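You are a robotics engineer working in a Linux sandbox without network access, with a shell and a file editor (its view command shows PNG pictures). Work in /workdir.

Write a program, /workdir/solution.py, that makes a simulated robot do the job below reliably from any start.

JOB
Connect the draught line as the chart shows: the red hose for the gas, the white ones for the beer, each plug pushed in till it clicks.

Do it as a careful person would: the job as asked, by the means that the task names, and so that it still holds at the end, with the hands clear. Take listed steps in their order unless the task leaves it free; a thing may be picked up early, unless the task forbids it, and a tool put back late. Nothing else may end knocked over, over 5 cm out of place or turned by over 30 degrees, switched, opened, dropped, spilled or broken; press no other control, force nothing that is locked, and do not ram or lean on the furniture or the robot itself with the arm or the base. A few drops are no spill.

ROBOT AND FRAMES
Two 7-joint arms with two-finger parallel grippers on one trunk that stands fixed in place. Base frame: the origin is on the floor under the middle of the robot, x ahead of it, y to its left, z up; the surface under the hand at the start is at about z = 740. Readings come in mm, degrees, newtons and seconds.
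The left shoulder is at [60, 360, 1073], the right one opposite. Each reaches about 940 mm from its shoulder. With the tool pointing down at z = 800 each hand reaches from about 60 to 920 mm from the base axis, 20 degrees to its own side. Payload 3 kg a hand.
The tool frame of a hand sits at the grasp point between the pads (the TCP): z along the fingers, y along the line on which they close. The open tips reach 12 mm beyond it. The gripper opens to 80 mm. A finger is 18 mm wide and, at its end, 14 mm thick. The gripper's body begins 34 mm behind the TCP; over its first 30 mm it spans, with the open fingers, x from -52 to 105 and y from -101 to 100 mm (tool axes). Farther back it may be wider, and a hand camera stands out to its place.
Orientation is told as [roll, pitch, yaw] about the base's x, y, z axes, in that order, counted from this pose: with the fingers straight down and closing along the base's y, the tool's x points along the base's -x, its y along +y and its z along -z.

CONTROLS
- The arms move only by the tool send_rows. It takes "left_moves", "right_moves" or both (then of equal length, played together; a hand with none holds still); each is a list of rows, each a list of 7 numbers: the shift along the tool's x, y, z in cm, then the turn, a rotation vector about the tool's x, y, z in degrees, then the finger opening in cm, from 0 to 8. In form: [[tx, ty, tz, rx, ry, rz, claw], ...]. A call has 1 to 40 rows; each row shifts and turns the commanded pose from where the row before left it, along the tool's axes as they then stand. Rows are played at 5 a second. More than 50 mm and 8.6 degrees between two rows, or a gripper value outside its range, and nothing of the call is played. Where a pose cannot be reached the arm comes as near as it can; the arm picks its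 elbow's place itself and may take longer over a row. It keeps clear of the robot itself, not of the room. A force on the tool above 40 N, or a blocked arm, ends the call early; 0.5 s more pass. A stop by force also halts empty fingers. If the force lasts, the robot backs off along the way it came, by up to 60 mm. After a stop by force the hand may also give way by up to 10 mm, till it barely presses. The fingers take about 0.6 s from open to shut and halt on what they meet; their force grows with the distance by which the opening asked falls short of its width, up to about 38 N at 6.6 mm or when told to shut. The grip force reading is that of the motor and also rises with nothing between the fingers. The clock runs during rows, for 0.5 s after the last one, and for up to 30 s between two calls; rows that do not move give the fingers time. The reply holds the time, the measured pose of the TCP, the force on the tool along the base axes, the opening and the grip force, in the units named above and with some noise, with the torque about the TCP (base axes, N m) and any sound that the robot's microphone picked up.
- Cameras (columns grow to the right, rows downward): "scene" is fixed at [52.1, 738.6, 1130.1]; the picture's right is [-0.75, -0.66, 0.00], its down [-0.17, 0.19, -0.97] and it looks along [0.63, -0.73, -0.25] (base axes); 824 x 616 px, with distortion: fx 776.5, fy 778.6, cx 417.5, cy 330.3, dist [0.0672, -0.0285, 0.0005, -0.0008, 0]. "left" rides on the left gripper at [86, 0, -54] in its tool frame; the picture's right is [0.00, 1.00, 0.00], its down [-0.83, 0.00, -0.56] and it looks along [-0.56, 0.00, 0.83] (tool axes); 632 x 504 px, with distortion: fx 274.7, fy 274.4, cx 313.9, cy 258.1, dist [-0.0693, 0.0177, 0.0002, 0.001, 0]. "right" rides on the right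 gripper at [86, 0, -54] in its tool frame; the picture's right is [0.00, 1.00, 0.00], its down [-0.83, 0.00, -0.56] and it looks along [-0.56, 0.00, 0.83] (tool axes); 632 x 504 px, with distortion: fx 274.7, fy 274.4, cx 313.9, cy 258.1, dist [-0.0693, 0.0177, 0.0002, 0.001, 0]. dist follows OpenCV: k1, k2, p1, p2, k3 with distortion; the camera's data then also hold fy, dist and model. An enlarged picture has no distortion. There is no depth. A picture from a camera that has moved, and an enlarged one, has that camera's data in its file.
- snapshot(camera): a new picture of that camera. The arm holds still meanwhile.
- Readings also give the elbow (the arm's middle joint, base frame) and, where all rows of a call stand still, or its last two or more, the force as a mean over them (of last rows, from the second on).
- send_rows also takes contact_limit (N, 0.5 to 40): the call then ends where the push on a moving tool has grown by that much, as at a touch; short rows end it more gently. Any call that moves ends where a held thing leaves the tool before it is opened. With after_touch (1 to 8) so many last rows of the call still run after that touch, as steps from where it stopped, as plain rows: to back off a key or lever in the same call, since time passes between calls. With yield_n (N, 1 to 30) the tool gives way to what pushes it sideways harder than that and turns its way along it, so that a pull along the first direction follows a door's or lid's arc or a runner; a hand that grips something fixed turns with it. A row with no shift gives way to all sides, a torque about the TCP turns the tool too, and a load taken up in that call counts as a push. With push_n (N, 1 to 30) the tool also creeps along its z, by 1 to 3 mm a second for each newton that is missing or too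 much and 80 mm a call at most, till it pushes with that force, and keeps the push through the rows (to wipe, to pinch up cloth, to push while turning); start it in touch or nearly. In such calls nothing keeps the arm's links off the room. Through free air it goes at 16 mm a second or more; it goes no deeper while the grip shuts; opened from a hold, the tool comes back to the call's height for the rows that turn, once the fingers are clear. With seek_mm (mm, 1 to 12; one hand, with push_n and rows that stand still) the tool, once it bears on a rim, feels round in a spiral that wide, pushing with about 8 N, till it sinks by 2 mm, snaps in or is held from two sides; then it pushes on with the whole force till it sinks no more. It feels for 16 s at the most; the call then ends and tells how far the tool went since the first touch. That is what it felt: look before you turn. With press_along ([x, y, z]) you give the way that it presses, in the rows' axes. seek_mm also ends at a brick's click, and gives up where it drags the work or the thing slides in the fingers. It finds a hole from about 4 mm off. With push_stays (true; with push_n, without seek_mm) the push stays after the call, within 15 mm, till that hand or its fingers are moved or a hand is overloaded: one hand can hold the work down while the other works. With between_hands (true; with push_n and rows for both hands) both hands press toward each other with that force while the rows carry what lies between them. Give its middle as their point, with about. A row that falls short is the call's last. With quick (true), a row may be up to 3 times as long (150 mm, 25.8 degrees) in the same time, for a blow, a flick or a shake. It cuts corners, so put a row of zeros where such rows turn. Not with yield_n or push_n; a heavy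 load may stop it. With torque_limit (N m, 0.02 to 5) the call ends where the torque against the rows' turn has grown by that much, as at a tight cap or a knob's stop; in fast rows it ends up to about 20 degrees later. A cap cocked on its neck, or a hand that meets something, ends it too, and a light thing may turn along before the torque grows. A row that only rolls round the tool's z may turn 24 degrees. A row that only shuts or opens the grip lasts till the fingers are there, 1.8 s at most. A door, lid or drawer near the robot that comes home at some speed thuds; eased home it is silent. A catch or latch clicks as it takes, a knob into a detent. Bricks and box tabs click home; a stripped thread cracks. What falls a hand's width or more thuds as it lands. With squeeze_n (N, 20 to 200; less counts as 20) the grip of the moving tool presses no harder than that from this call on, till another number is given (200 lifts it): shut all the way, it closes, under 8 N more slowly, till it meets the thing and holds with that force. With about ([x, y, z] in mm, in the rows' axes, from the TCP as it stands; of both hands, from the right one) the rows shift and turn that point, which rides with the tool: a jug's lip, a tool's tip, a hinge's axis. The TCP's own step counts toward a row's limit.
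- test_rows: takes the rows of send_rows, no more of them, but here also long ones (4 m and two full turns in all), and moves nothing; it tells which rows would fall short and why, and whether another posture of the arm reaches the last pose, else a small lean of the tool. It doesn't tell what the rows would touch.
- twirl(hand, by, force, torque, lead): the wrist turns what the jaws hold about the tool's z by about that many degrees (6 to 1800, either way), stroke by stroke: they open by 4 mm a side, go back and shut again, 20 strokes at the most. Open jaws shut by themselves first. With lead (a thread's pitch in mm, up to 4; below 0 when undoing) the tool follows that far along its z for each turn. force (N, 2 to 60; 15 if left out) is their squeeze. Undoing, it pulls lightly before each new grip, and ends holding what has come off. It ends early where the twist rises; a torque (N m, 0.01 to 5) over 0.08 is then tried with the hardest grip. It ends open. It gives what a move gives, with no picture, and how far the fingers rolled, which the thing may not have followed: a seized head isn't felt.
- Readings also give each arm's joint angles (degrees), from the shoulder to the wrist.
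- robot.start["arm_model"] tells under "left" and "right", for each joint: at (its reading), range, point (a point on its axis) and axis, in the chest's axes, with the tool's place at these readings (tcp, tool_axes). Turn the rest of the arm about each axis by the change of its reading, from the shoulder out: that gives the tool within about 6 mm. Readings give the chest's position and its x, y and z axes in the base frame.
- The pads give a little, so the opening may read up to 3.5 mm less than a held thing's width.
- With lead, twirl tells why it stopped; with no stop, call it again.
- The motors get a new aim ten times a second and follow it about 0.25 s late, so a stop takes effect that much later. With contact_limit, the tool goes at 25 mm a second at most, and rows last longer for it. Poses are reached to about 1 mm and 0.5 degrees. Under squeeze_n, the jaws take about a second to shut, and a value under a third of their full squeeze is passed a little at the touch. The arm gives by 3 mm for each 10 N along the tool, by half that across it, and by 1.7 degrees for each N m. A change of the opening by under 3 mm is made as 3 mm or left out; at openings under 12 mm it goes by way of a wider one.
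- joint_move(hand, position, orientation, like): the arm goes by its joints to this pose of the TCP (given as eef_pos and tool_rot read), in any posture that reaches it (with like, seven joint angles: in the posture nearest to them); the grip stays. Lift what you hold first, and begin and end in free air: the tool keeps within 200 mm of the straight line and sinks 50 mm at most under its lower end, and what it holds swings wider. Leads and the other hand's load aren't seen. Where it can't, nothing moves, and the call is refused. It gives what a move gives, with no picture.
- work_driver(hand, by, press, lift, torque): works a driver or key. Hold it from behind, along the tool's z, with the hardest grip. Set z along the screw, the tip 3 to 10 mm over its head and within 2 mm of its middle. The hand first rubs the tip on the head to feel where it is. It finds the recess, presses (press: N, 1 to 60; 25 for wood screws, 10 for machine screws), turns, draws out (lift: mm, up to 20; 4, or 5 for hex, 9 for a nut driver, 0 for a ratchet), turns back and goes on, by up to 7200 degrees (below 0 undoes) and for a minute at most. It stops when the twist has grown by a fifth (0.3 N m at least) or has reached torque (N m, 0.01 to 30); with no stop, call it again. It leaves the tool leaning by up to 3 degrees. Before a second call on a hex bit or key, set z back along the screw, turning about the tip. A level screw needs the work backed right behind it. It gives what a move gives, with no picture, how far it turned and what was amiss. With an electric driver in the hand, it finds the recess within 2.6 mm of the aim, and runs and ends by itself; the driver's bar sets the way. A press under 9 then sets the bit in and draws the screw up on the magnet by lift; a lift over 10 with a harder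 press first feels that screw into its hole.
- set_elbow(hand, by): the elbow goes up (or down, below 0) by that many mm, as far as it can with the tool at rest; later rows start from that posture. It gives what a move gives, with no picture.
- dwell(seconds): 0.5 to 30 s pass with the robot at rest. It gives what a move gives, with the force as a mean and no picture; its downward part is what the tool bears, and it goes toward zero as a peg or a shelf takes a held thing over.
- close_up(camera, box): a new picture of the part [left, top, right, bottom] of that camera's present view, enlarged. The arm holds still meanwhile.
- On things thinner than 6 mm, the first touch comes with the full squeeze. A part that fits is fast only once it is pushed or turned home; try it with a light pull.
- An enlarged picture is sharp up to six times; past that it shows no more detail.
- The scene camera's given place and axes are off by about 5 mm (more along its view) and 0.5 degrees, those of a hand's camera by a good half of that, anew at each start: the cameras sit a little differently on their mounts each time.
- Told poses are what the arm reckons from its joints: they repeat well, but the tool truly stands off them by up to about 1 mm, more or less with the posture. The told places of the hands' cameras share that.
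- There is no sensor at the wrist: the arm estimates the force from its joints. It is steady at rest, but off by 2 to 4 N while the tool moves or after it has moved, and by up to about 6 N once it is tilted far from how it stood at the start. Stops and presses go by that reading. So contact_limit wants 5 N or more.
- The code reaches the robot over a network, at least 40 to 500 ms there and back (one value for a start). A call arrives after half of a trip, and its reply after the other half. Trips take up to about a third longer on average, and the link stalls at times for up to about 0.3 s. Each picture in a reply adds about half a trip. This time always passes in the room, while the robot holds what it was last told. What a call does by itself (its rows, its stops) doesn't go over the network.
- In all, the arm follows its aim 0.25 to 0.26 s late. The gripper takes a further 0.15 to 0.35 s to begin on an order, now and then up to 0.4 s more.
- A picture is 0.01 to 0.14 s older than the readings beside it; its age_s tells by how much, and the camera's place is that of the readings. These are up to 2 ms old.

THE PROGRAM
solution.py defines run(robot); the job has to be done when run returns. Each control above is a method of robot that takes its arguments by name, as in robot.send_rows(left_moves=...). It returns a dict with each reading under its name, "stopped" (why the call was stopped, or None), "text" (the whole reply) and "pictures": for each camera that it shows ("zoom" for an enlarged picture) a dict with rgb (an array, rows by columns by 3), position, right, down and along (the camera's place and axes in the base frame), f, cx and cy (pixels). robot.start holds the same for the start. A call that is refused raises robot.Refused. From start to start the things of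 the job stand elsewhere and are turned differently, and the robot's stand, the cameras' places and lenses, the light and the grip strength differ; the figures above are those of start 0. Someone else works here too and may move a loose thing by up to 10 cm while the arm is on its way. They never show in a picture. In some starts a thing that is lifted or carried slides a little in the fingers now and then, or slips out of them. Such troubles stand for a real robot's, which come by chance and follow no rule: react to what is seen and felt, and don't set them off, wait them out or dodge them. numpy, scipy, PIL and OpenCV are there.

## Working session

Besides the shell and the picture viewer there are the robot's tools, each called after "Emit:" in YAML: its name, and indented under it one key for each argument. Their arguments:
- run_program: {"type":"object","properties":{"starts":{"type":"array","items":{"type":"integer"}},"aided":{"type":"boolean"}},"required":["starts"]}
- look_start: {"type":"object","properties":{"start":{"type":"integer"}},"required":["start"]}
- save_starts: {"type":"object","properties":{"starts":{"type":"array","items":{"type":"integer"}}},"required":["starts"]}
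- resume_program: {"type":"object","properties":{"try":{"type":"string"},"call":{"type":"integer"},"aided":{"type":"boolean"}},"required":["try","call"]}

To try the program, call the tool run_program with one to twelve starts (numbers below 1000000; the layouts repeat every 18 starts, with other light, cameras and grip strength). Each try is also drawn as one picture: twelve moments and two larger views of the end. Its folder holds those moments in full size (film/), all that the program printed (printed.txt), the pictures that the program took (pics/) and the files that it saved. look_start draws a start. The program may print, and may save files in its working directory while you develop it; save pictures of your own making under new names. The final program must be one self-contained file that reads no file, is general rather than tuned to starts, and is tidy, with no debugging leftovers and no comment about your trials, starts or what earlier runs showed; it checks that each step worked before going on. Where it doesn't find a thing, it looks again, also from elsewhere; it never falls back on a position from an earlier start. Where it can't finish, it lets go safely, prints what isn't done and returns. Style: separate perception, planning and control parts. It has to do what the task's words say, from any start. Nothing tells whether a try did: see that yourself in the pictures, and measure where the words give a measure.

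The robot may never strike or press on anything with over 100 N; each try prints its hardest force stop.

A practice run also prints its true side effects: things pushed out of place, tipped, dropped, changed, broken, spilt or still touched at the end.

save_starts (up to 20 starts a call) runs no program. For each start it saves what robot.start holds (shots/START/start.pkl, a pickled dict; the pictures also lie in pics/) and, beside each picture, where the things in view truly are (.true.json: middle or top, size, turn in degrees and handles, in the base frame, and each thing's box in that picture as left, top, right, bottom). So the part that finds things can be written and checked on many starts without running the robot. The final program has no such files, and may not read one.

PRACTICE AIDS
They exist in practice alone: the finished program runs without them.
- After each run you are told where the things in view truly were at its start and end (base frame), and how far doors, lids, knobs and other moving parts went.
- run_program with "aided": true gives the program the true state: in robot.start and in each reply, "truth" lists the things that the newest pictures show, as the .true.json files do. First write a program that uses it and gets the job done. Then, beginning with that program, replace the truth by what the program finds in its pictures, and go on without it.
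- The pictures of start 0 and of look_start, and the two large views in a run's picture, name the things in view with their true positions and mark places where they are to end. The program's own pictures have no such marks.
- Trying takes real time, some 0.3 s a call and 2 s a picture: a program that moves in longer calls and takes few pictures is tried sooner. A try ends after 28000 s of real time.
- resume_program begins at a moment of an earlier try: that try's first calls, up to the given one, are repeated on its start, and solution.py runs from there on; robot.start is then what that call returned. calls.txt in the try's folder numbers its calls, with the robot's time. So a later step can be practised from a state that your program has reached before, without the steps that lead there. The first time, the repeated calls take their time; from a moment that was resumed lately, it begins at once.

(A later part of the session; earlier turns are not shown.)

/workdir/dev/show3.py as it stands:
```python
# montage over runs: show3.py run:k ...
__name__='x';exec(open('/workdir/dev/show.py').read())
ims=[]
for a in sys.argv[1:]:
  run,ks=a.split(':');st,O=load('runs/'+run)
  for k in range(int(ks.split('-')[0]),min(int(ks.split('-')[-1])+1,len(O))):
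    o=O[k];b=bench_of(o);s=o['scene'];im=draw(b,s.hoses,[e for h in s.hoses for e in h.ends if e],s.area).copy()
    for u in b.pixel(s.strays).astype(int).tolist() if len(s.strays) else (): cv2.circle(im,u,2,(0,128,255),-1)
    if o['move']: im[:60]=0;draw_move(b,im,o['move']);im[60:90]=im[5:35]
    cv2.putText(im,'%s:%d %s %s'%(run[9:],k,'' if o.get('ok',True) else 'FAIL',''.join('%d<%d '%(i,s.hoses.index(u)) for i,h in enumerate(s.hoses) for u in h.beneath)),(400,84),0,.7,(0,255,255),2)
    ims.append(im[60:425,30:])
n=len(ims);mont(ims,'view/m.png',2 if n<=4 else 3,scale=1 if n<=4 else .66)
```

Emit:
run_program:
  starts: [90,91,92,93,94,95,96,97,98,99,100,101]

```text
start 90: the program ran to its end; ended at 631 s after 286 calls; force stops 0; side effects: none; picture: runs/033_start90/film.png
truly, at the start (base frame, mm): red hose middle [642.0, 176.0, 744.0]; hose plug middle [573.0, 66.0, 748.0], turned -22.0 degrees; hose plug middle [622.0, 40.0, 748.0], turned -19.0 degrees; white hose middle [482.0, 223.0, 744.0]; hose plug middle [448.0, 93.0, 748.0], turned 1.0 degrees; hose plug middle [504.0, 90.0, 748.0], turned 1.0 degrees; white hose middle [599.0, -208.0, 744.0]; hose plug middle [579.0, -75.0, 748.0], turned 0.0 degrees; hose plug middle [635.0, -79.0, 748.0], turned 0.0 degrees; white hose middle [491.0, -154.0, 744.0]; hose plug middle [476.0, -20.0, 748.0], turned -2.0 degrees; hose plug middle [532.0, -26.0, 748.0], turned -2.0 degrees; notched divider middle [515.0, 395.0, 780.0], turned 0.0 degrees; stubby bottle middle [647.0, 407.0, 824.0], turned -15.0 degrees; stubby bottle middle [733.0, 407.0, 824.0], turned -65.0 degrees; stubby bottle middle [647.0, 493.0, 824.0], turned -40.0 degrees
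truly, at the end (base frame, mm): red hose middle [552.0, 239.0, 769.0]; hose plug middle [679.0, 199.0, 792.0], turned -88.0 degrees; hose plug middle [679.0, 300.0, 792.0], turned -89.0 degrees; white hose middle [569.0, 13.0, 774.0]; hose plug middle [679.0, -126.0, 792.0], turned -84.0 degrees; hose plug middle [679.0, 151.0, 792.0], turned -155.0 degrees; white hose middle [565.0, -148.0, 768.0]; hose plug middle [679.0, -27.0, 792.0], turned -103.0 degrees; hose plug middle [679.0, -270.0, 792.0], turned 52.0 degrees; white hose middle [560.0, -68.0, 769.0]; hose plug middle [679.0, 37.0, 792.0], turned -135.0 degrees; hose plug middle [679.0, -174.0, 792.0], turned -93.0 degrees; notched divider middle [515.0, 395.0, 780.0], turned 0.0 degrees; locking peg middle [517.0, 496.0, 749.0], turned -90.0 degrees; locking peg middle [565.0, 512.0, 749.0], turned -90.0 degrees; stubby bottle middle [647.0, 493.0, 824.0], turned -40.0 degrees
All four lines are connected.
hIIhIIpIIII cpu 51

start 91: the program ran to its end; ended at 761 s after 330 calls; force stops 0; side effects: none; picture: runs/033_start91/film.png
truly, at the start (base frame, mm): red hose middle [579.0, 228.0, 744.0]; hose plug middle [540.0, 99.0, 748.0], turned -2.0 degrees; hose plug middle [596.0, 94.0, 748.0], turned -1.0 degrees; white hose middle [449.0, 239.0, 744.0]; hose plug middle [424.0, 115.0, 748.0], turned -8.0 degrees; hose plug middle [480.0, 107.0, 748.0], turned -6.0 degrees; white hose middle [588.0, -121.0, 744.0]; hose plug middle [514.0, -18.0, 748.0], turned 40.0 degrees; hose plug middle [560.0, 14.0, 748.0], turned 43.0 degrees; white hose middle [382.0, -263.0, 744.0]; hose plug middle [429.0, -137.0, 748.0], turned -30.0 degrees; hose plug middle [476.0, -167.0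, 748.0], turned -29.0 degrees; stubby bottle middle [597.0, 357.0, 824.0], turned -15.0 degrees; notched divider middle [465.0, 345.0, 780.0], turned 0.0 degrees; stubby bottle middle [683.0, 357.0, 824.0], turned -65.0 degrees; stubby bottle middle [597.0, 443.0, 824.0], turned -40.0 degrees
truly, at the end (base frame, mm): red hose middle [501.0, 202.0, 771.0]; hose plug middle [629.0, 149.0, 792.0], turned -90.0 degrees; hose plug middle [629.0, 250.0, 792.0], turned -89.0 degrees; white hose middle [518.0, -42.0, 774.0]; hose plug middle [629.0, -176.0, 792.0], turned -121.0 degrees; hose plug middle [629.0, 101.0, 791.0], turned -159.0 degrees; white hose middle [515.0, -190.0, 772.0]; hose plug middle [629.0, -77.0, 792.0], turned 80.0 degrees; hose plug middle [629.0, -320.0, 792.0], turned -53.0 degrees; white hose middle [510.0, -118.0, 768.0]; hose plug middle [629.0, -13.0, 792.0], turned -102.0 degrees; hose plug middle [629.0, -224.0, 792.0], turned 31.0 degrees; thumb nut middle [412.0, 485.0, 747.0], turned -90.0 degrees; thumb nut middle [412.0, 430.0, 747.0], turned -90.0 degrees; notched divider middle [465.0, 345.0, 780.0], turned 0.0 degrees; locking peg middle [467.0, 446.0, 749.0], turned -90.0 degrees
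All four lines are connected.
hIIpII!IIpIrpII cpu 69

start 92: the program ran to its end; ended at 895 s after 379 calls; force stops 1, the hardest at 41 N; side effects: none; picture: runs/033_start92/film.png
truly, at the start (base frame, mm): red hose middle [576.0, 358.0, 744.0]; hose plug middle [570.0, 230.0, 748.0], turned 23.0 degrees; hose plug middle [622.0, 250.0, 748.0], turned 20.0 degrees; white hose middle [442.0, 266.0, 744.0]; hose plug middle [447.0, 132.0, 748.0], turned 18.0 degrees; hose plug middle [501.0, 145.0, 748.0], turned 18.0 degrees; white hose middle [513.0, -42.0, 744.0]; hose plug middle [562.0, 84.0, 748.0], turned -28.0 degrees; hose plug middle [610.0, 51.0, 748.0], turned -28.0 degrees; white hose middle [471.0, -85.0, 746.0]; hose plug middle [439.0, 44.0, 748.0], turned 1.0 degrees; hose plug middle [500.0, 47.0, 749.0], turned -23.0 degrees; notched divider middle [515.0, 445.0, 780.0], turned 0.0 degrees; stubby bottle middle [647.0, 457.0, 824.0], turned -15.0 degrees; thumb nut middle [462.0, 530.0, 747.0], turned -90.0 degrees; locking peg middle [517.0, 546.0, 749.0], turned -90.0 degrees
truly, at the end (base frame, mm): red hose middle [561.0, 320.0, 773.0]; hose plug middle [679.0, 249.0, 792.0], turned -93.0 degrees; hose plug middle [679.0, 350.0, 792.0], turned -90.0 degrees; white hose middle [568.0, 62.0, 775.0]; hose plug middle [679.0, -76.0, 792.0], turned -113.0 degrees; hose plug middle [679.0, 201.0, 792.0], turned 123.0 degrees; white hose middle [564.0, -98.0, 772.0]; hose plug middle [679.0, 23.0, 792.0], turned -84.0 degrees; hose plug middle [679.0, -220.0, 792.0], turned -73.0 degrees; white hose middle [560.0, -19.0, 768.0]; hose plug middle [679.0, 87.0, 792.0], turned -134.0 degrees; hose plug middle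 [679.0, -124.0, 792.0], turned -80.0 degrees; notched divider middle [515.0, 445.0, 780.0], turned 0.0 degrees; thumb nut middle [462.0, 530.0, 747.0], turned -90.0 degrees; thumb nut middle [462.0, 585.0, 747.0], turned -90.0 degrees; locking peg middle [517.0, 546.0, 749.0], turned -90.0 degrees
All four lines are connected.
hIIpppphIIppIIII cpu 120

start 93: the program ran to its end; ended at 858 s after 337 calls; force stops 2, the hardest at 40 N; side effects: none; picture: runs/033_start93/film.png
truly, at the start (base frame, mm): red hose middle [577.0, 343.0, 744.0]; hose plug middle [609.0, 213.0, 748.0], turned 30.0 degrees; hose plug middle [659.0, 236.0, 748.0], turned 32.0 degrees; white hose middle [609.0, 254.0, 752.0]; hose plug middle [521.0, 153.0, 748.0], turned -17.0 degrees; hose plug middle [572.0, 128.0, 748.0], turned -30.0 degrees; white hose middle [697.0, -199.0, 744.0]; hose plug middle [662.0, -70.0, 748.0], turned 7.0 degrees; hose plug middle [717.0, -67.0, 748.0], turned 7.0 degrees; white hose middle [561.0, -106.0, 744.0]; hose plug middle [493.0, 10.0, 748.0], turned 22.0 degrees; hose plug middle [547.0, 27.0, 748.0], turned 22.0 degrees; notched divider middle [565.0, 445.0, 780.0], turned 0.0 degrees; stubby bottle middle [697.0, 457.0, 824.0], turned -15.0 degrees; thumb nut middle [512.0, 530.0, 747.0], turned -90.0 degrees; locking peg middle [567.0, 546.0, 749.0], turned -90.0 degrees
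truly, at the end (base frame, mm): red hose middle [601.0, 303.0, 770.0]; hose plug middle [729.0, 249.0, 792.0], turned -93.0 degrees; hose plug middle [729.0, 350.0, 792.0], turned -90.0 degrees; white hose middle [617.0, 65.0, 779.0]; hose plug middle [729.0, -76.0, 792.0], turned -81.0 degrees; hose plug middle [729.0, 201.0, 792.0], turned 145.0 degrees; white hose middle [616.0, -105.0, 770.0]; hose plug middle [729.0, 22.0, 792.0], turned -77.0 degrees; hose plug middle [729.0, -220.0, 792.0], turned -1.0 degrees; white hose middle [610.0, -18.0, 771.0]; hose plug middle [729.0, 87.0, 792.0], turned -90.0 degrees; hose plug middle [729.0, -124.0, 792.0], turned -155.0 degrees; notched divider middle [565.0, 445.0, 780.0], turned 0.0 degrees; thumb nut middle [512.0, 530.0, 747.0], turned -90.0 degrees; locking peg middle [567.0, 546.0, 749.0], turned -90.0 degrees
All four lines are connected.
h!hhIIrhIIhIIII cpu 84

start 94: the program ran to its end; ended at 706 s after 310 calls; force stops 0; side effects: none; picture: runs/033_start94/film.png
truly, at the start (base frame, mm): red hose middle [580.0, 205.0, 744.0]; hose plug middle [598.0, 72.0, 748.0], turned 23.0 degrees; hose plug middle [651.0, 91.0, 748.0], turned 23.0 degrees; white hose middle [484.0, 150.0, 744.0]; hose plug middle [457.0, 18.0, 748.0], turned 4.0 degrees; hose plug middle [513.0, 18.0, 748.0], turned 4.0 degrees; white hose middle [655.0, -266.0, 744.0]; hose plug middle [603.0, -156.0, 748.0], turned 36.0 degrees; hose plug middle [652.0, -128.0, 748.0], turned 38.0 degrees; white hose middle [506.0, -193.0, 744.0]; hose plug middle [447.0, -72.0, 748.0], turned 18.0 degrees; hose plug middle [501.0, -59.0, 748.0], turned 18.0 degrees; stubby bottle middle [647.0, 357.0,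 824.0], turned -15.0 degrees; notched divider middle [515.0, 345.0, 780.0], turned 0.0 degrees; stubby bottle middle [733.0, 357.0, 824.0], turned -65.0 degrees; stubby bottle middle [647.0, 443.0, 824.0], turned -40.0 degrees
truly, at the end (base frame, mm): red hose middle [551.0, 200.0, 770.0]; hose plug middle [679.0, 149.0, 792.0], turned -92.0 degrees; hose plug middle [679.0, 250.0, 792.0], turned -90.0 degrees; white hose middle [569.0, -37.0, 774.0]; hose plug middle [679.0, -176.0, 792.0], turned -83.0 degrees; hose plug middle [679.0, 101.0, 792.0], turned -108.0 degrees; white hose middle [567.0, -187.0, 768.0]; hose plug middle [679.0, -77.0, 792.0], turned 15.0 degrees; hose plug middle [679.0, -320.0, 792.0], turned 51.0 degrees; white hose middle [560.0, -118.0, 769.0]; hose plug middle [679.0, -13.0, 792.0], turned -91.0 degrees; hose plug middle [679.0, -224.0, 792.0], turned 154.0 degrees; notched divider middle [515.0, 345.0, 780.0], turned 0.0 degrees; locking peg middle [517.0, 446.0, 749.0], turned -90.0 degrees; locking peg middle [565.0, 462.0, 749.0], turned -90.0 degrees; stubby bottle middle [647.0, 443.0, 824.0], turned -40.0 degrees
All four lines are connected.
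rhIIpIIphIIII cpu 75

start 95: the program ran to its end; ended at 820 s after 344 calls; force stops 0; side effects: none; picture: runs/033_start95/film.png
truly, at the start (base frame, mm): red hose middle [718.0, 320.0, 744.0]; hose plug middle [655.0, 202.0, 748.0], turned -13.0 degrees; hose plug middle [708.0, 186.0, 748.0], turned -13.0 degrees; white hose middle [557.0, 283.0, 744.0]; hose plug middle [547.0, 149.0, 748.0], turned 11.0 degrees; hose plug middle [603.0, 156.0, 748.0], turned 12.0 degrees; white hose middle [670.0, -151.0, 746.0]; hose plug middle [693.0, -15.0, 749.0], turned -169.0 degrees; hose plug middle [765.0, -53.0, 748.0], turned 137.0 degrees; white hose middle [634.0, -71.0, 744.0]; hose plug middle [564.0, 47.0, 748.0], turned 22.0 degrees; hose plug middle [633.0, 64.0, 748.0], turned 18.0 degrees; notched divider middle [615.0, 495.0, 780.0], turned 0.0 degrees; thumb nut middle [562.0, 580.0, 747.0], turned -90.0 degrees; stubby bottle middle [747.0, 507.0, 824.0], turned -15.0 degrees; locking peg middle [617.0, 596.0, 749.0], turned -90.0 degrees
truly, at the end (base frame, mm): red hose middle [651.0, 351.0, 770.0]; hose plug middle [779.0, 299.0, 792.0], turned -93.0 degrees; hose plug middle [779.0, 400.0, 792.0], turned -90.0 degrees; white hose middle [669.0, 113.0, 774.0]; hose plug middle [779.0, -26.0, 792.0], turned -84.0 degrees; hose plug middle [779.0, 251.0, 792.0], turned 103.0 degrees; white hose middle [665.0, -48.0, 768.0]; hose plug middle [779.0, 73.0, 792.0], turned 93.0 degrees; hose plug middle [779.0, -170.0, 792.0], turned 18.0 degrees; white hose middle [660.0, 32.0, 769.0]; hose plug middle [779.0, 137.0, 792.0], turned -80.0 degrees; hose plug middle [779.0, -74.0, 792.0], turned -110.0 degrees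; notched divider middle [615.0, 495.0, 780.0], turned 0.0 degrees; thumb nut middle [562.0, 580.0, 747.0], turned -90.0 degrees
All four lines are connected.
hIIpphIIhI!IIII cpu 78

start 96: the program ran to its end; ended at 156 s after 77 calls; force stops 0; side effects: none; picture: runs/033_start96/film.png
truly, at the start (base frame, mm): red hose middle [481.0, 192.0, 744.0]; hose plug middle [532.0, 68.0, 748.0], turned 38.0 degrees; hose plug middle [578.0, 100.0, 748.0], turned 39.0 degrees; white hose middle [477.0, 340.0, 745.0]; hose plug middle [469.0, 219.0, 748.0], turned -92.0 degrees; hose plug middle [534.0, 215.0, 748.0], turned -6.0 degrees; white hose middle [604.0, -114.0, 744.0]; hose plug middle [550.0, -4.0, 748.0], turned 35.0 degrees; hose plug middle [599.0, 24.0, 748.0], turned 37.0 degrees; white hose middle [439.0, -168.0, 744.0]; hose plug middle [383.0, -45.0, 748.0], turned 16.0 degrees; hose plug middle [438.0, -34.0, 748.0], turned 16.0 degrees; stubby bottle middle [597.0, 457.0, 824.0], turned -15.0 degrees; stubby bottle middle [683.0, 457.0, 824.0], turned -65.0 degrees; notched divider middle [465.0, 445.0, 780.0], turned 0.0 degrees; stubby bottle middle [597.0, 543.0, 824.0], turned -40.0 degrees
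truly, at the end (base frame, mm): red hose middle [481.0, 192.0, 744.0]; hose plug middle [532.0, 68.0, 748.0], turned 38.0 degrees; hose plug middle [578.0, 100.0, 748.0], turned 39.0 degrees; white hose middle [477.0, 340.0, 745.0]; hose plug middle [469.0, 219.0, 748.0], turned -92.0 degrees; hose plug middle [534.0, 215.0, 748.0], turned -6.0 degrees; white hose middle [418.0, -72.0, 754.0]; hose plug middle [531.0, -8.0, 750.0], turned -149.0 degrees; hose plug middle [557.0, -117.0, 749.0], turned -172.0 degrees; white hose middle [439.0, -168.0, 744.0]; hose plug middle [383.0, -45.0, 748.0], turned 29.0 degrees; hose plug middle [438.0, -34.0, 748.0], turned 42.0 degrees; notched divider middle [465.0, 445.0, 780.0], turned 0.0 degrees; thumb nut middle [412.0, 530.0, 747.0], turned -90.0 degrees; thumb nut middle [412.0, 585.0, 747.0], turned -90.0 degrees; locking peg middle [467.0, 546.0, 749.0], turned -90.0 degrees
in cost
    return 0.0002 * p[2] ** 2 + 0.00003 * p[4] ** 2 - contrasts(p, widths).mean()
                                                      ~~~~~~~~~^^^^^^^^^^^
  File "solution.py", line 654, in contrasts
    points, outward = plug_outline(view, guess.centre + p[:3] @ frame, guess.yaw + p[3], *p[4:] * in_space)
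                      ~~~~~~~~~~~~^^^^^^^^^^^^^^^^^^^^^^^^^^^^^^^^^^^^^^^^^^^^^^^^^^^^^^^^^^^^^^^^^^^^^^^^^
  File "solution.py", line 637, in plug_outline
    direction = edge[k] / length[k, None]
                ~~~~^^^
IndexError: index 0 is out of bounds for axis 0 with size 0

rhI! cpu 21

start 97: the program ran to its end; ended at 784 s after 334 calls; force stops 0; side effects: none; picture: runs/033_start97/film.png
truly, at the start (base frame, mm): red hose middle [679.0, 256.0, 744.0]; hose plug middle [653.0, 124.0, 748.0], turned 4.0 degrees; hose plug middle [709.0, 125.0, 748.0], turned 4.0 degrees; white hose middle [488.0, 384.0, 744.0]; hose plug middle [513.0, 252.0, 748.0], turned 27.0 degrees; hose plug middle [565.0, 273.0, 748.0], turned 27.0 degrees; white hose middle [598.0, -89.0, 747.0]; hose plug middle [624.0, 42.0, 749.0], turned -157.0 degrees; hose plug middle [667.0, 25.0, 748.0], turned 158.0 degrees; white hose middle [543.0, -95.0, 744.0]; hose plug middle [518.0, 37.0, 748.0], turned 7.0 degrees; hose plug middle [561.0, 35.0, 748.0], turned 12.0 degrees; notched divider middle [565.0, 495.0, 780.0], turned 0.0 degrees; stubby bottle middle [697.0, 507.0, 824.0], turned -15.0 degrees; thumb nut middle [512.0, 580.0, 747.0], turned -90.0 degrees; locking peg middle [567.0, 596.0, 749.0], turned -90.0 degrees
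truly, at the end (base frame, mm): red hose middle [601.0, 350.0, 770.0]; hose plug middle [729.0, 299.0, 792.0], turned -86.0 degrees; hose plug middle [729.0, 400.0, 792.0], turned -90.0 degrees; white hose middle [619.0, 113.0, 774.0]; hose plug middle [729.0, -26.0, 792.0], turned -91.0 degrees; hose plug middle [729.0, 251.0, 792.0], turned 89.0 degrees; white hose middle [614.0, -48.0, 768.0]; hose plug middle [728.0, 73.0, 792.0], turned -89.0 degrees; hose plug middle [729.0, -170.0, 792.0], turned -27.0 degrees; white hose middle [610.0, 32.0, 769.0]; hose plug middle [729.0, 137.0, 792.0], turned -95.0 degrees; hose plug middle [729.0, -74.0, 792.0], turned -88.0 degrees; notched divider middle [565.0, 495.0, 780.0], turned 0.0 degrees; thumb nut middle [512.0, 580.0, 747.0], turned -90.0 degrees; thumb nut middle [512.0, 635.0, 747.0], turned -90.0 degrees; locking peg middle [567.0, 596.0, 749.0], turned -90.0 degrees
All four lines are connected.
hIIrhpIIIpIpII cpu 63

start 98: the program ran to its end; ended at 1207 s after 493 calls; force stops 1, the hardest at 48 N; side effects: none; picture: runs/033_start98/film.png
truly, at the start (base frame, mm): red hose middle [601.0, 175.0, 744.0]; hose plug middle [621.0, 43.0, 748.0], turned 24.0 degrees; hose plug middle [673.0, 62.0, 748.0], turned 24.0 degrees; white hose middle [490.0, 173.0, 744.0]; hose plug middle [500.0, 39.0, 748.0], turned 20.0 degrees; hose plug middle [554.0, 54.0, 748.0], turned 20.0 degrees; white hose middle [672.0, -203.0, 744.0]; hose plug middle [655.0, -69.0, 748.0], turned -1.0 degrees; hose plug middle [711.0, -74.0, 748.0], turned -1.0 degrees; white hose middle [577.0, -169.0, 744.0]; hose plug middle [550.0, -37.0, 748.0], turned 4.0 degrees; hose plug middle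 [606.0, -38.0, 748.0], turned 3.0 degrees; notched divider middle [565.0, 345.0, 780.0], turned 0.0 degrees; stubby bottle middle [697.0, 357.0, 824.0], turned -15.0 degrees; stubby bottle middle [697.0, 443.0, 824.0], turned -40.0 degrees; stubby bottle middle [783.0, 357.0, 824.0], turned -65.0 degrees
truly, at the end (base frame, mm): red hose middle [601.0, 201.0, 770.0]; hose plug middle [729.0, 149.0, 792.0], turned -91.0 degrees; hose plug middle [729.0, 250.0, 792.0], turned -89.0 degrees; white hose middle [609.0, -118.0, 769.0]; hose plug middle [729.0, -224.0, 792.0], turned 81.0 degrees; hose plug middle [729.0, -13.0, 792.0], turned -169.0 degrees; white hose middle [677.0, -197.0, 791.0]; hose plug middle [729.0, -77.0, 792.0], turned -88.0 degrees; hose plug middle [729.0, -320.0, 792.0], turned -77.0 degrees; white hose middle [631.0, -59.0, 798.0]; hose plug middle [727.0, 100.0, 792.0], turned 86.0 degrees; hose plug middle [729.0, -175.0, 792.0], turned 89.0 degrees; thumb nut middle [512.0, 430.0, 747.0], turned -90.0 degrees; notched divider middle [565.0, 345.0, 780.0], turned 0.0 degrees; locking peg middle [567.0, 446.0, 749.0], turned -90.0 degrees
All four lines are connected.
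hIIhrpIIhII!II!Ip!p!p!Ip!pI cpu 136

start 99: the program ran to its end; ended at 1073 s after 415 calls; force stops 3, the hardest at 44 N; side effects: none; picture: runs/033_start99/film.png
truly, at the start (base frame, mm): red hose middle [713.0, 257.0, 744.0]; hose plug middle [669.0, 131.0, 748.0], turned -4.0 degrees; hose plug middle [725.0, 124.0, 748.0], turned -4.0 degrees; white hose middle [549.0, 247.0, 744.0]; hose plug middle [563.0, 113.0, 748.0], turned 22.0 degrees; hose plug middle [616.0, 131.0, 748.0], turned 22.0 degrees; white hose middle [760.0, -205.0, 744.0]; hose plug middle [718.0, -98.0, 748.0], turned 41.0 degrees; hose plug middle [763.0, -66.0, 748.0], turned 39.0 degrees; white hose middle [566.0, -158.0, 744.0]; hose plug middle [556.0, -24.0, 748.0], turned -4.0 degrees; hose plug middle [611.0, -32.0, 748.0], turned -4.0 degrees; notched divider middle [615.0, 395.0, 780.0], turned 0.0 degrees; stubby bottle middle [747.0, 407.0, 824.0], turned -15.0 degrees
truly, at the end (base frame, mm): red hose middle [651.0, 251.0, 769.0]; hose plug middle [779.0, 199.0, 792.0], turned -93.0 degrees; hose plug middle [779.0, 300.0, 792.0], turned -91.0 degrees; white hose middle [659.0, -67.0, 769.0]; hose plug middle [779.0, -174.0, 792.0], turned -94.0 degrees; hose plug middle [779.0, 37.0, 792.0], turned 27.0 degrees; white hose middle [669.0, -131.0, 769.0]; hose plug middle [779.0, -27.0, 792.0], turned 87.0 degrees; hose plug middle [779.0, -270.0, 792.0], turned 86.0 degrees; white hose middle [683.0, 22.0, 833.0]; hose plug middle [778.0, 151.0, 791.0], turned 80.0 degrees; hose plug middle [778.0, -126.0, 791.0], turned 82.0 degrees; thumb nut middle [562.0, 480.0, 747.0], turned -90.0 degrees; thumb nut middle [562.0, 535.0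, 747.0], turned -90.0 degrees; notched divider middle [615.0, 395.0, 780.0], turned 0.0 degrees
All four lines are connected.
h!hIIrhIIphpII!Ih!hII cpu 83

start 100: the program ran to its end; ended at 757 s after 331 calls; force stops 2, the hardest at 41 N; side effects: none; picture: runs/033_start100/film.png
truly, at the start (base frame, mm): red hose middle [722.0, 279.0, 744.0]; hose plug middle [672.0, 154.0, 748.0], turned -6.0 degrees; hose plug middle [728.0, 145.0, 748.0], turned -6.0 degrees; white hose middle [600.0, 247.0, 744.0]; hose plug middle [542.0, 125.0, 748.0], turned -10.0 degrees; hose plug middle [596.0, 112.0, 748.0], turned -9.0 degrees; white hose middle [685.0, -181.0, 747.0]; hose plug middle [724.0, -52.0, 749.0], turned -40.0 degrees; hose plug middle [766.0, -77.0, 749.0], turned -53.0 degrees; white hose middle [684.0, -136.0, 746.0]; hose plug middle [576.0, -55.0, 749.0], turned -49.0 degrees; hose plug middle [623.0, -16.0, 748.0], turned 49.0 degrees; notched divider middle [615.0, 445.0, 780.0], turned 0.0 degrees; stubby bottle middle [747.0, 457.0, 824.0], turned -15.0 degrees; thumb nut middle [562.0, 530.0, 747.0], turned -90.0 degrees; locking peg middle [617.0, 546.0, 749.0], turned -90.0 degrees
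truly, at the end (base frame, mm): red hose middle [651.0, 301.0, 771.0]; hose plug middle [779.0, 249.0, 792.0], turned -89.0 degrees; hose plug middle [779.0, 350.0, 792.0], turned -90.0 degrees; white hose middle [668.0, 63.0, 777.0]; hose plug middle [779.0, -76.0, 792.0], turned -74.0 degrees; hose plug middle [779.0, 201.0, 792.0], turned -106.0 degrees; white hose middle [659.0, -19.0, 775.0]; hose plug middle [779.0, -124.0, 792.0], turned 154.0 degrees; hose plug middle [779.0, 87.0, 792.0], turned 90.0 degrees; white hose middle [665.0, -95.0, 770.0]; hose plug middle [779.0, 23.0, 792.0], turned 90.0 degrees; hose plug middle [779.0, -220.0, 792.0], turned 89.0 degrees; thumb nut middle [562.0, 530.0, 747.0], turned -90.0 degrees; notched divider middle [615.0, 445.0, 780.0], turned 0.0 degrees; thumb nut middle [562.0, 585.0, 747.0], turned -90.0 degrees
All four lines are connected.
hIIhphI!IIIIII cpu 83

start 101: the program ran to its end; ended at 1026 s after 393 calls; force stops 0; side effects: none; picture: runs/033_start101/film.png
truly, at the start (base frame, mm): red hose middle [664.0, 126.0, 751.0]; hose plug middle [654.0, -8.0, 748.0], turned 14.0 degrees; hose plug middle [709.0, 0.0, 748.0], turned 21.0 degrees; white hose middle [680.0, 252.0, 744.0]; hose plug middle [575.0, 169.0, 748.0], turned -36.0 degrees; hose plug middle [617.0, 133.0, 748.0], turned -28.0 degrees; white hose middle [684.0, -228.0, 744.0]; hose plug middle [660.0, -99.0, 748.0], turned 3.0 degrees; hose plug middle [707.0, -94.0, 748.0], turned 6.0 degrees; white hose middle [583.0, -285.0, 745.0]; hose plug middle [549.0, -166.0, 751.0], turned -62.0 degrees; hose plug middle [581.0, -153.0, 748.0], turned 168.0 degrees; notched divider middle [615.0, 345.0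, 780.0], turned 0.0 degrees; stubby bottle middle [751.0, 366.0, 824.0], turned -17.0 degrees; thumb nut middle [562.0, 430.0, 747.0], turned -90.0 degrees; locking peg middle [617.0, 446.0, 749.0], turned -90.0 degrees
truly, at the end (base frame, mm): red hose middle [651.0, 201.0, 772.0]; hose plug middle [779.0, 149.0, 792.0], turned -91.0 degrees; hose plug middle [779.0, 250.0, 792.0], turned -90.0 degrees; white hose middle [669.0, -37.0, 772.0]; hose plug middle [779.0, -176.0, 792.0], turned -93.0 degrees; hose plug middle [779.0, 101.0, 792.0], turned -99.0 degrees; white hose middle [665.0, -197.0, 768.0]; hose plug middle [779.0, -77.0, 792.0], turned -61.0 degrees; hose plug middle [779.0, -320.0, 792.0], turned -89.0 degrees; white hose middle [758.0, -3.0, 776.0]; hose plug middle [638.0, -69.0, 748.0], turned 123.0 degrees; hose plug middle [742.0, -135.0, 770.0], turned 166.0 degrees
Not done: FILTER OUT to COOLER IN
hIIphhIIhIIpppphp! cpu 126
```

```bash
cd /workdir && export OMP_NUM_THREADS=1 && tail -22 runs/033_start96/log.txt | cut -c1-260; grep -E "MOVE|PRINT|SCENE" runs/033_start101/log.txt | tail -24 | cut -c1-240; python3 dev/show3.py 033_start101:5-19 033_start96:0-2
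```

```text
             ~~~~~~~^^^^^^^^^^^^^^^^^^^^^^^^
  File "solution.py", line 665, in refined
    fit = optimize.minimize(cost, p, args=(widths,), method="Nelder-Mead",
                            options=dict(initial_simplex=simplex, xatol=0.1, fatol=1e-4))
    res = _minimize_neldermead(fun, x0, args, callback, bounds=bounds,
                               **options)
    fxr = func(xr)
    fx = function(np.copy(x), *(wrapper_args + args))
  File "solution.py", line 660, in cost
    return 0.0002 * p[2] ** 2 + 0.00003 * p[4] ** 2 - contrasts(p, widths).mean()
                                                      ~~~~~~~~~^^^^^^^^^^^
  File "solution.py", line 654, in contrasts
    points, outward = plug_outline(view, guess.centre + p[:3] @ frame, guess.yaw + p[3], *p[4:] * in_space)
                      ~~~~~~~~~~~~^^^^^^^^^^^^^^^^^^^^^^^^^^^^^^^^^^^^^^^^^^^^^^^^^^^^^^^^^^^^^^^^^^^^^^^^^
  File "solution.py", line 637, in plug_outline
    direction = edge[k] / length[k, None]
                ~~~~^^^
IndexError: index 0 is out of bounds for axis 0 with size 0

MOVE insert white right FILTER IN link 21 [604.8 -53.3 -75. ] cost 0.99 0.64 [ 712.2 -175.3    0. ]
SCENE ('TAP IN', 'COOLER OUT', 'CO2 OUT', 'KEG GAS', 'KEG BEER', 'FILTER IN') [('r', ['CO2 OUT', 'KEG GAS'], 444, 121, True, []), ('w', ['TAP IN', 'COOLER OUT'], 433, 27, True, [2]), ('w', ['KEG BEER', 'FILTER IN'], 439, 27, True, []), ('w'
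MOVE pull white right None link 14 [ 513.5 -222.8   88.8] cost 15.05 0.30 [ 537.  -300.2  120.6]
SCENE ('TAP IN', 'COOLER OUT', 'CO2 OUT', 'KEG GAS', 'KEG BEER', 'FILTER IN') [('r', ['CO2 OUT', 'KEG GAS'], 444, 121, True, []), ('w', ['TAP IN', 'COOLER OUT'], 433, 28, True, [2]), ('w', ['KEG BEER', 'FILTER IN'], 439, 28, True, []), ('w'
MOVE pull white right None link 5 [ 523.1 -259.8  -64.5] cost 12.19 0.40 [ 629.2 -337.7  -26.5]
SCENE ('TAP IN', 'COOLER OUT', 'CO2 OUT', 'KEG GAS', 'KEG BEER', 'FILTER IN') [('r', ['CO2 OUT', 'KEG GAS'], 444, 121, True, []), ('w', ['TAP IN', 'COOLER OUT'], 433, 26, True, [2]), ('w', ['KEG BEER', 'FILTER IN'], 439, 26, True, []), ('w'
MOVE pull white right None link 5 [ 604.8 -325.5  -14.9] cost 16.78 0.30 [ 627.8 -378.7   -6.9]
SCENE ('TAP IN', 'COOLER OUT', 'CO2 OUT', 'KEG GAS', 'KEG BEER', 'FILTER IN') [('r', ['CO2 OUT', 'KEG GAS'], 444, 123, True, []), ('w', ['TAP IN', 'COOLER OUT'], 433, 28, True, [2]), ('w', ['KEG BEER', 'FILTER IN'], 439, 28, True, []), ('w'
MOVE pull white right None link 2 [ 565.7 -359.5  -32. ] cost 14.18 0.30 [ 675.2 -339.    -0.2]
SCENE ('TAP IN', 'COOLER OUT', 'CO2 OUT', 'KEG GAS', 'KEG BEER', 'FILTER IN') [('r', ['CO2 OUT', 'KEG GAS'], 444, 121, True, []), ('w', ['TAP IN'], 406, 8, False, [2]), ('w', ['COOLER OUT'], 454, 8, True, [3]), ('w', ['KEG BEER', 'FILTER IN
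MOVE hoist white right None link 0 [ 482.4 -313.2   24.5] cost 20.98 4.16 [668.3 -34.3  38.7]
SCENE ('TAP IN', 'COOLER OUT', 'CO2 OUT', 'KEG GAS', 'KEG BEER', 'FILTER IN') [('r', ['CO2 OUT', 'KEG GAS'], 445, 121, True, []), ('w', ['TAP IN', 'COOLER OUT'], 433, 29, True, [2]), ('w', ['KEG BEER', 'FILTER IN'], 439, 29, True, [])] stra
SCENE ('TAP IN', 'COOLER OUT', 'CO2 OUT', 'KEG GAS', 'KEG BEER', 'FILTER IN') [('r', ['CO2 OUT', 'KEG GAS'], 442, 114, True, []), ('w', ['TAP IN', 'COOLER OUT'], 433, 17, True, [2]), ('w', ['KEG BEER', 'FILTER IN'], 439, 27, True, [])] stra
SCENE ('TAP IN', 'COOLER OUT', 'CO2 OUT', 'KEG GAS', 'KEG BEER', 'FILTER IN') [('r', ['CO2 OUT', 'KEG GAS'], 447, 128, True, []), ('w', ['TAP IN', 'COOLER OUT'], 434, 26, True, [2]), ('w', ['KEG BEER', 'FILTER IN'], 443, 26, True, [])] stra
SCENE ('TAP IN', 'COOLER OUT', 'CO2 OUT', 'KEG GAS', 'KEG BEER', 'FILTER IN') [('r', ['CO2 OUT', 'KEG GAS'], 438, 110, True, []), ('w', ['TAP IN', 'COOLER OUT'], 436, 14, True, [2]), ('w', ['KEG BEER', 'FILTER IN'], 443, 25, True, [])] stra
SCENE ('TAP IN', 'COOLER OUT', 'CO2 OUT', 'KEG GAS', 'KEG BEER', 'FILTER IN') [('r', ['CO2 OUT', 'KEG GAS'], 450, 20, True, []), ('w', ['TAP IN', 'COOLER OUT'], 434, 29, True, [2]), ('w', ['KEG BEER', 'FILTER IN'], 439, 29, True, []), ('w',
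MOVE pull white right None link 3 [ 542.5 -321.9   -1. ] cost 15.99 0.30 [ 535.  -243.8   89.3]
PRINT Trying anew: the hose is not where it was
SCENE ('TAP IN', 'COOLER OUT', 'CO2 OUT', 'KEG GAS', 'KEG BEER', 'FILTER IN') [('r', ['CO2 OUT', 'KEG GAS'], 444, 121, True, []), ('w', ['TAP IN', 'COOLER OUT'], 433, 19, True, [2]), ('w', ['KEG BEER', 'FILTER IN'], 439, 27, True, [])] stra
SCENE ('TAP IN', 'COOLER OUT', 'CO2 OUT', 'KEG GAS', 'KEG BEER', 'FILTER IN') [('r', ['CO2 OUT', 'KEG GAS'], 441, 115, True, []), ('w', ['TAP IN', 'COOLER OUT'], 433, 18, True, [2]), ('w', ['KEG BEER', 'FILTER IN'], 439, 27, True, [])] stra
SCENE ('TAP IN', 'COOLER OUT', 'CO2 OUT', 'KEG GAS', 'KEG BEER', 'FILTER IN') [('r', ['CO2 OUT', 'KEG GAS'], 447, 128, True, []), ('w', ['TAP IN', 'COOLER OUT'], 433, 26, True, [2]), ('w', ['KEG BEER', 'FILTER IN'], 439, 27, True, [])] stra
SCENE ('TAP IN', 'COOLER OUT', 'CO2 OUT', 'KEG GAS', 'KEG BEER', 'FILTER IN') [('r', ['CO2 OUT', 'KEG GAS'], 441, 110, True, []), ('w', ['TAP IN', 'COOLER OUT'], 435, 16, True, [2]), ('w', ['KEG BEER', 'FILTER IN'], 443, 27, True, [])] stra
SCENE ('TAP IN', 'COOLER OUT', 'CO2 OUT', 'KEG GAS', 'KEG BEER', 'FILTER IN') [('r', ['CO2 OUT', 'KEG GAS'], 450, 20, True, []), ('w', ['TAP IN', 'COOLER OUT'], 434, 27, True, [2]), ('w', ['KEG BEER', 'FILTER IN'], 439, 27, True, [])] stray
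PRINT Not done: FILTER OUT to COOLER IN
```

View /workdir/view/m.png

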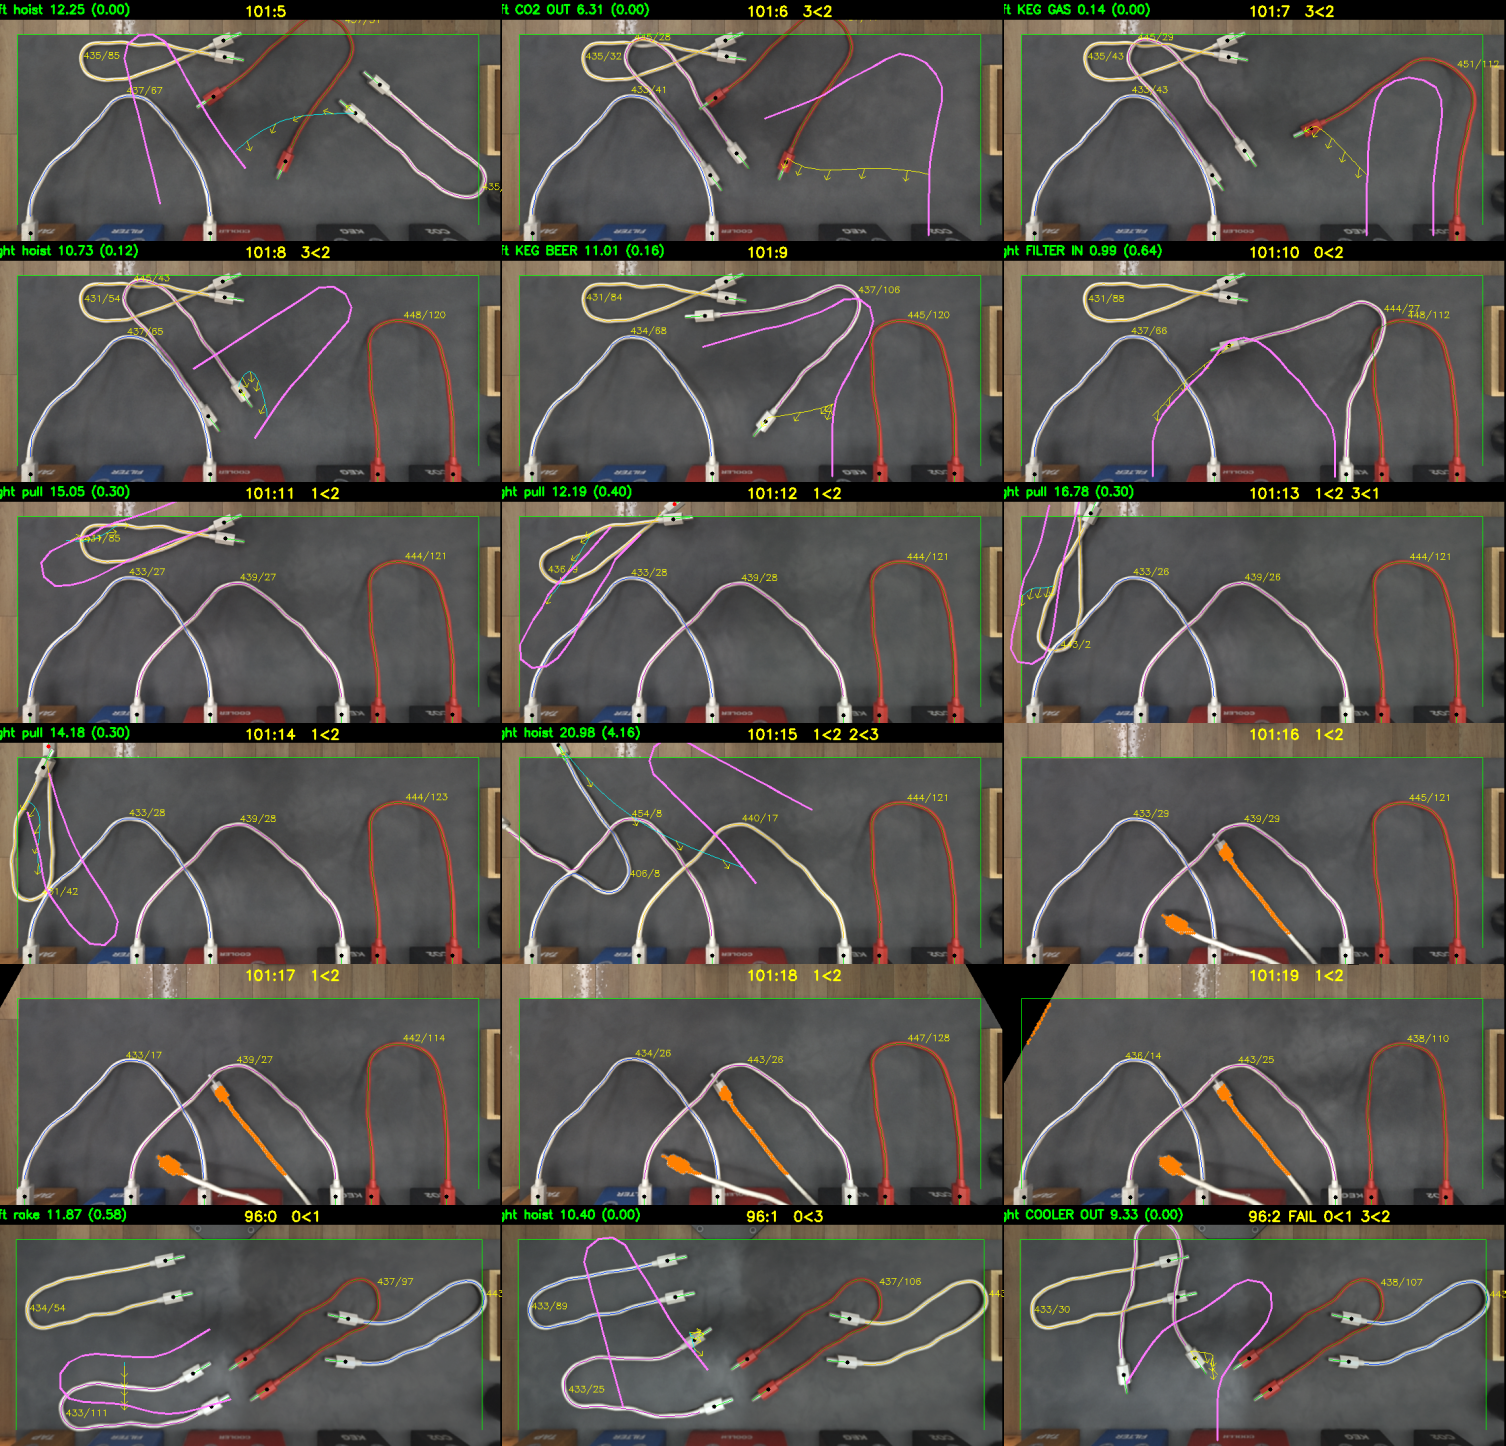

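```bash
cd /workdir && cat dev/plan.py dev/ex.py dev/show3.py; ls dev; ls runs | sed 's/_start.*//' | uniq -c | tr '\n' ' '
```

```text
# re-perceive and re-plan recorded scenes:  plan.py run:k run:k ...
__name__='x';exec(open('/workdir/dev/show.py').read())
def perceive(o,prev=None):
    b=bench_of(o);s=o['scene'];seated=[seated_end(p,s.sockets[p]) for p in s.taken];H=[]
    for colour in("red","white"):
        ends=[e for e in seated if COLOUR_OF[e.port]==colour]+find_plugs(b,colour,seated)
        H+=trace_hoses(b,colour,ends,s.area,prev.hoses if prev else [])
    note_crossings(b,H);return b,Scene(s.sockets,s.area,H,s.taken,find_strays(b,H,s.area))
def replan(a,seed=0):
    run,k=a.split(':');k=int(k);st,O=load('runs/'+run);arms={s:Arm(st,s) for s in('left','right')}
    b,sc=perceive(O[k],O[k-1]['scene'] if k else None);t=time.time()
    m=choose_move(sc,arms,[],Counter(),np.random.default_rng(seed))
    print(a,'beneath',[[sc.hoses.index(u) for u in h.beneath.elements()] for h in sc.hoses],'strays',len(sc.strays),m and (m.grip.kind,sc.hoses.index(m.hose),m.grip.tilt,m.grip.opening,round(m.cost,1)),'%.0fs'%(time.time()-t))
    im=draw(b,sc.hoses,[e for h in sc.hoses for e in h.ends if e],sc.area)
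    for u in b.pixel(sc.strays).astype(int).tolist() if len(sc.strays) else (): cv2.circle(im,u,2,(0,128,255),-1)
    if m: im[:60]=0;draw_move(b,im,m);im[40:70]=im[5:35]
    cv2.putText(im,a,(560,62),0,.6,(0,255,255),2);return im[40:]
if sys.argv[0].endswith('plan.py'):
    ims=[replan(a) for a in sys.argv[1:]];n=len(ims);mont(ims,'view/m.png',2 if n<=4 else 3,scale=1 if n<=4 else .7)
def breakdown(P,m):
    g=m.grip;G=[g];pl,ax,yw=path_poses([g],m.controls[None])
    ch,c=P.hoisted(G,m.controls[None,3],1.0) if g.kind==HOIST else P.dragged(G,pl,yw,1.0)
    d=dict(grip=g.cost,hand=P.hand_cost(G,pl,ax,yw)[0],hose=c[0],peril=P.peril(ch)[0],outlook=np.ravel(P.outlook(G,ch))[0])
    if g.kind!=INSERT and type(P) is Planner: d['sequel']=P.sequel_cost(m)
    return '%s %s L%s %.1f: '%(g.kind,g.port or '',g.link,m.cost)+' '.join('%s %.1f'%kv for kv in d.items())
def explain(a):
    run,k=a.split(':');k=int(k);st,O=load('runs/'+run);arms={s:Arm(st,s) for s in('left','right')}
    b,sc=perceive(O[k],O[k-1]['scene'] if k else None);print(a)
    for h,line,delay in open_tasks(sc):
        f=[float('%.1f'%fencing(sc,line,chain_of(o))) for o in sc.hoses if o is not h and not o.ports]
        print(' hose',sc.hoses.index(h),line,delay,'fence',f)
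        if sum(f)+delay>16: continue
        P=Planner(sc,h,line,arms,[],np.random.default_rng(0))
        for m in P.insertions()+P.shifts()[::3]: print('    ',breakdown(P,m))
exec(open('/workdir/dev/plan.py').read())
for a in sys.argv[1:]: explain(a)
# montage over runs: show3.py run:k ...
__name__='x';exec(open('/workdir/dev/show.py').read())
ims=[]
for a in sys.argv[1:]:
  run,ks=a.split(':');st,O=load('runs/'+run)
  for k in range(int(ks.split('-')[0]),min(int(ks.split('-')[-1])+1,len(O))):
    o=O[k];b=bench_of(o);s=o['scene'];im=draw(b,s.hoses,[e for h in s.hoses for e in h.ends if e],s.area).copy()
    for u in b.pixel(s.strays).astype(int).tolist() if len(s.strays) else (): cv2.circle(im,u,2,(0,128,255),-1)
    if o['move']: im[:60]=0;draw_move(b,im,o['move']);im[60:90]=im[5:35]
    cv2.putText(im,'%s:%d %s %s'%(run[9:],k,'' if o.get('ok',True) else 'FAIL',''.join('%d<%d '%(i,s.hoses.index(u)) for i,h in enumerate(s.hoses) for u in h.beneath)),(400,84),0,.7,(0,255,255),2)
    ims.append(im[60:425,30:])
n=len(ims);mont(ims,'view/m.png',2 if n<=4 else 3,scale=1 if n<=4 else .66)
base.py
build.sh
cal.py
cam.py
e1.py
e10.py
e11.py
e12.py
e13.py
e14.py
e2.py
e3.py
e4.py
e5.py
e6.py
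e7.py
e8.py
e9.py
ed.py
ex.py
ins.py
kin.py
land.py
lib.py
mont.py
plan.py
plugviews.pkl
show.py
show2.py
show3.py
sim.py
stereo.py
t1.py
t10.py
t11.py
t12.py
t13.py
t14.py
t15.py
t16.py
t17.py
t18.py
t19.py
t2.py
t20.py
t21.py
t22.py
t23.py
t24.py
t25.py
t26.py
t27.py
t3.py
t4.py
t5.py
t6.py
t7.py
t8.py
t9.py
wrap.py
      1 002       1 003       1 004       1 005       1 006       3 007       6 008       1 009       4 010       4 011       1 012       1 013       1 014       1 015       1 016       1 017       4 018       1 019       6 020       6 021       1 022       1 023       1 024       1 025       1 026       6 027       6 028      12 029       8 030       4 031       4 032      12 033 
```

```bash
cd /workdir && export OMP_NUM_THREADS=1 && python3 dev/show3.py 033_start101:0-4 033_start98:9-24
```

```text
(no output)
```

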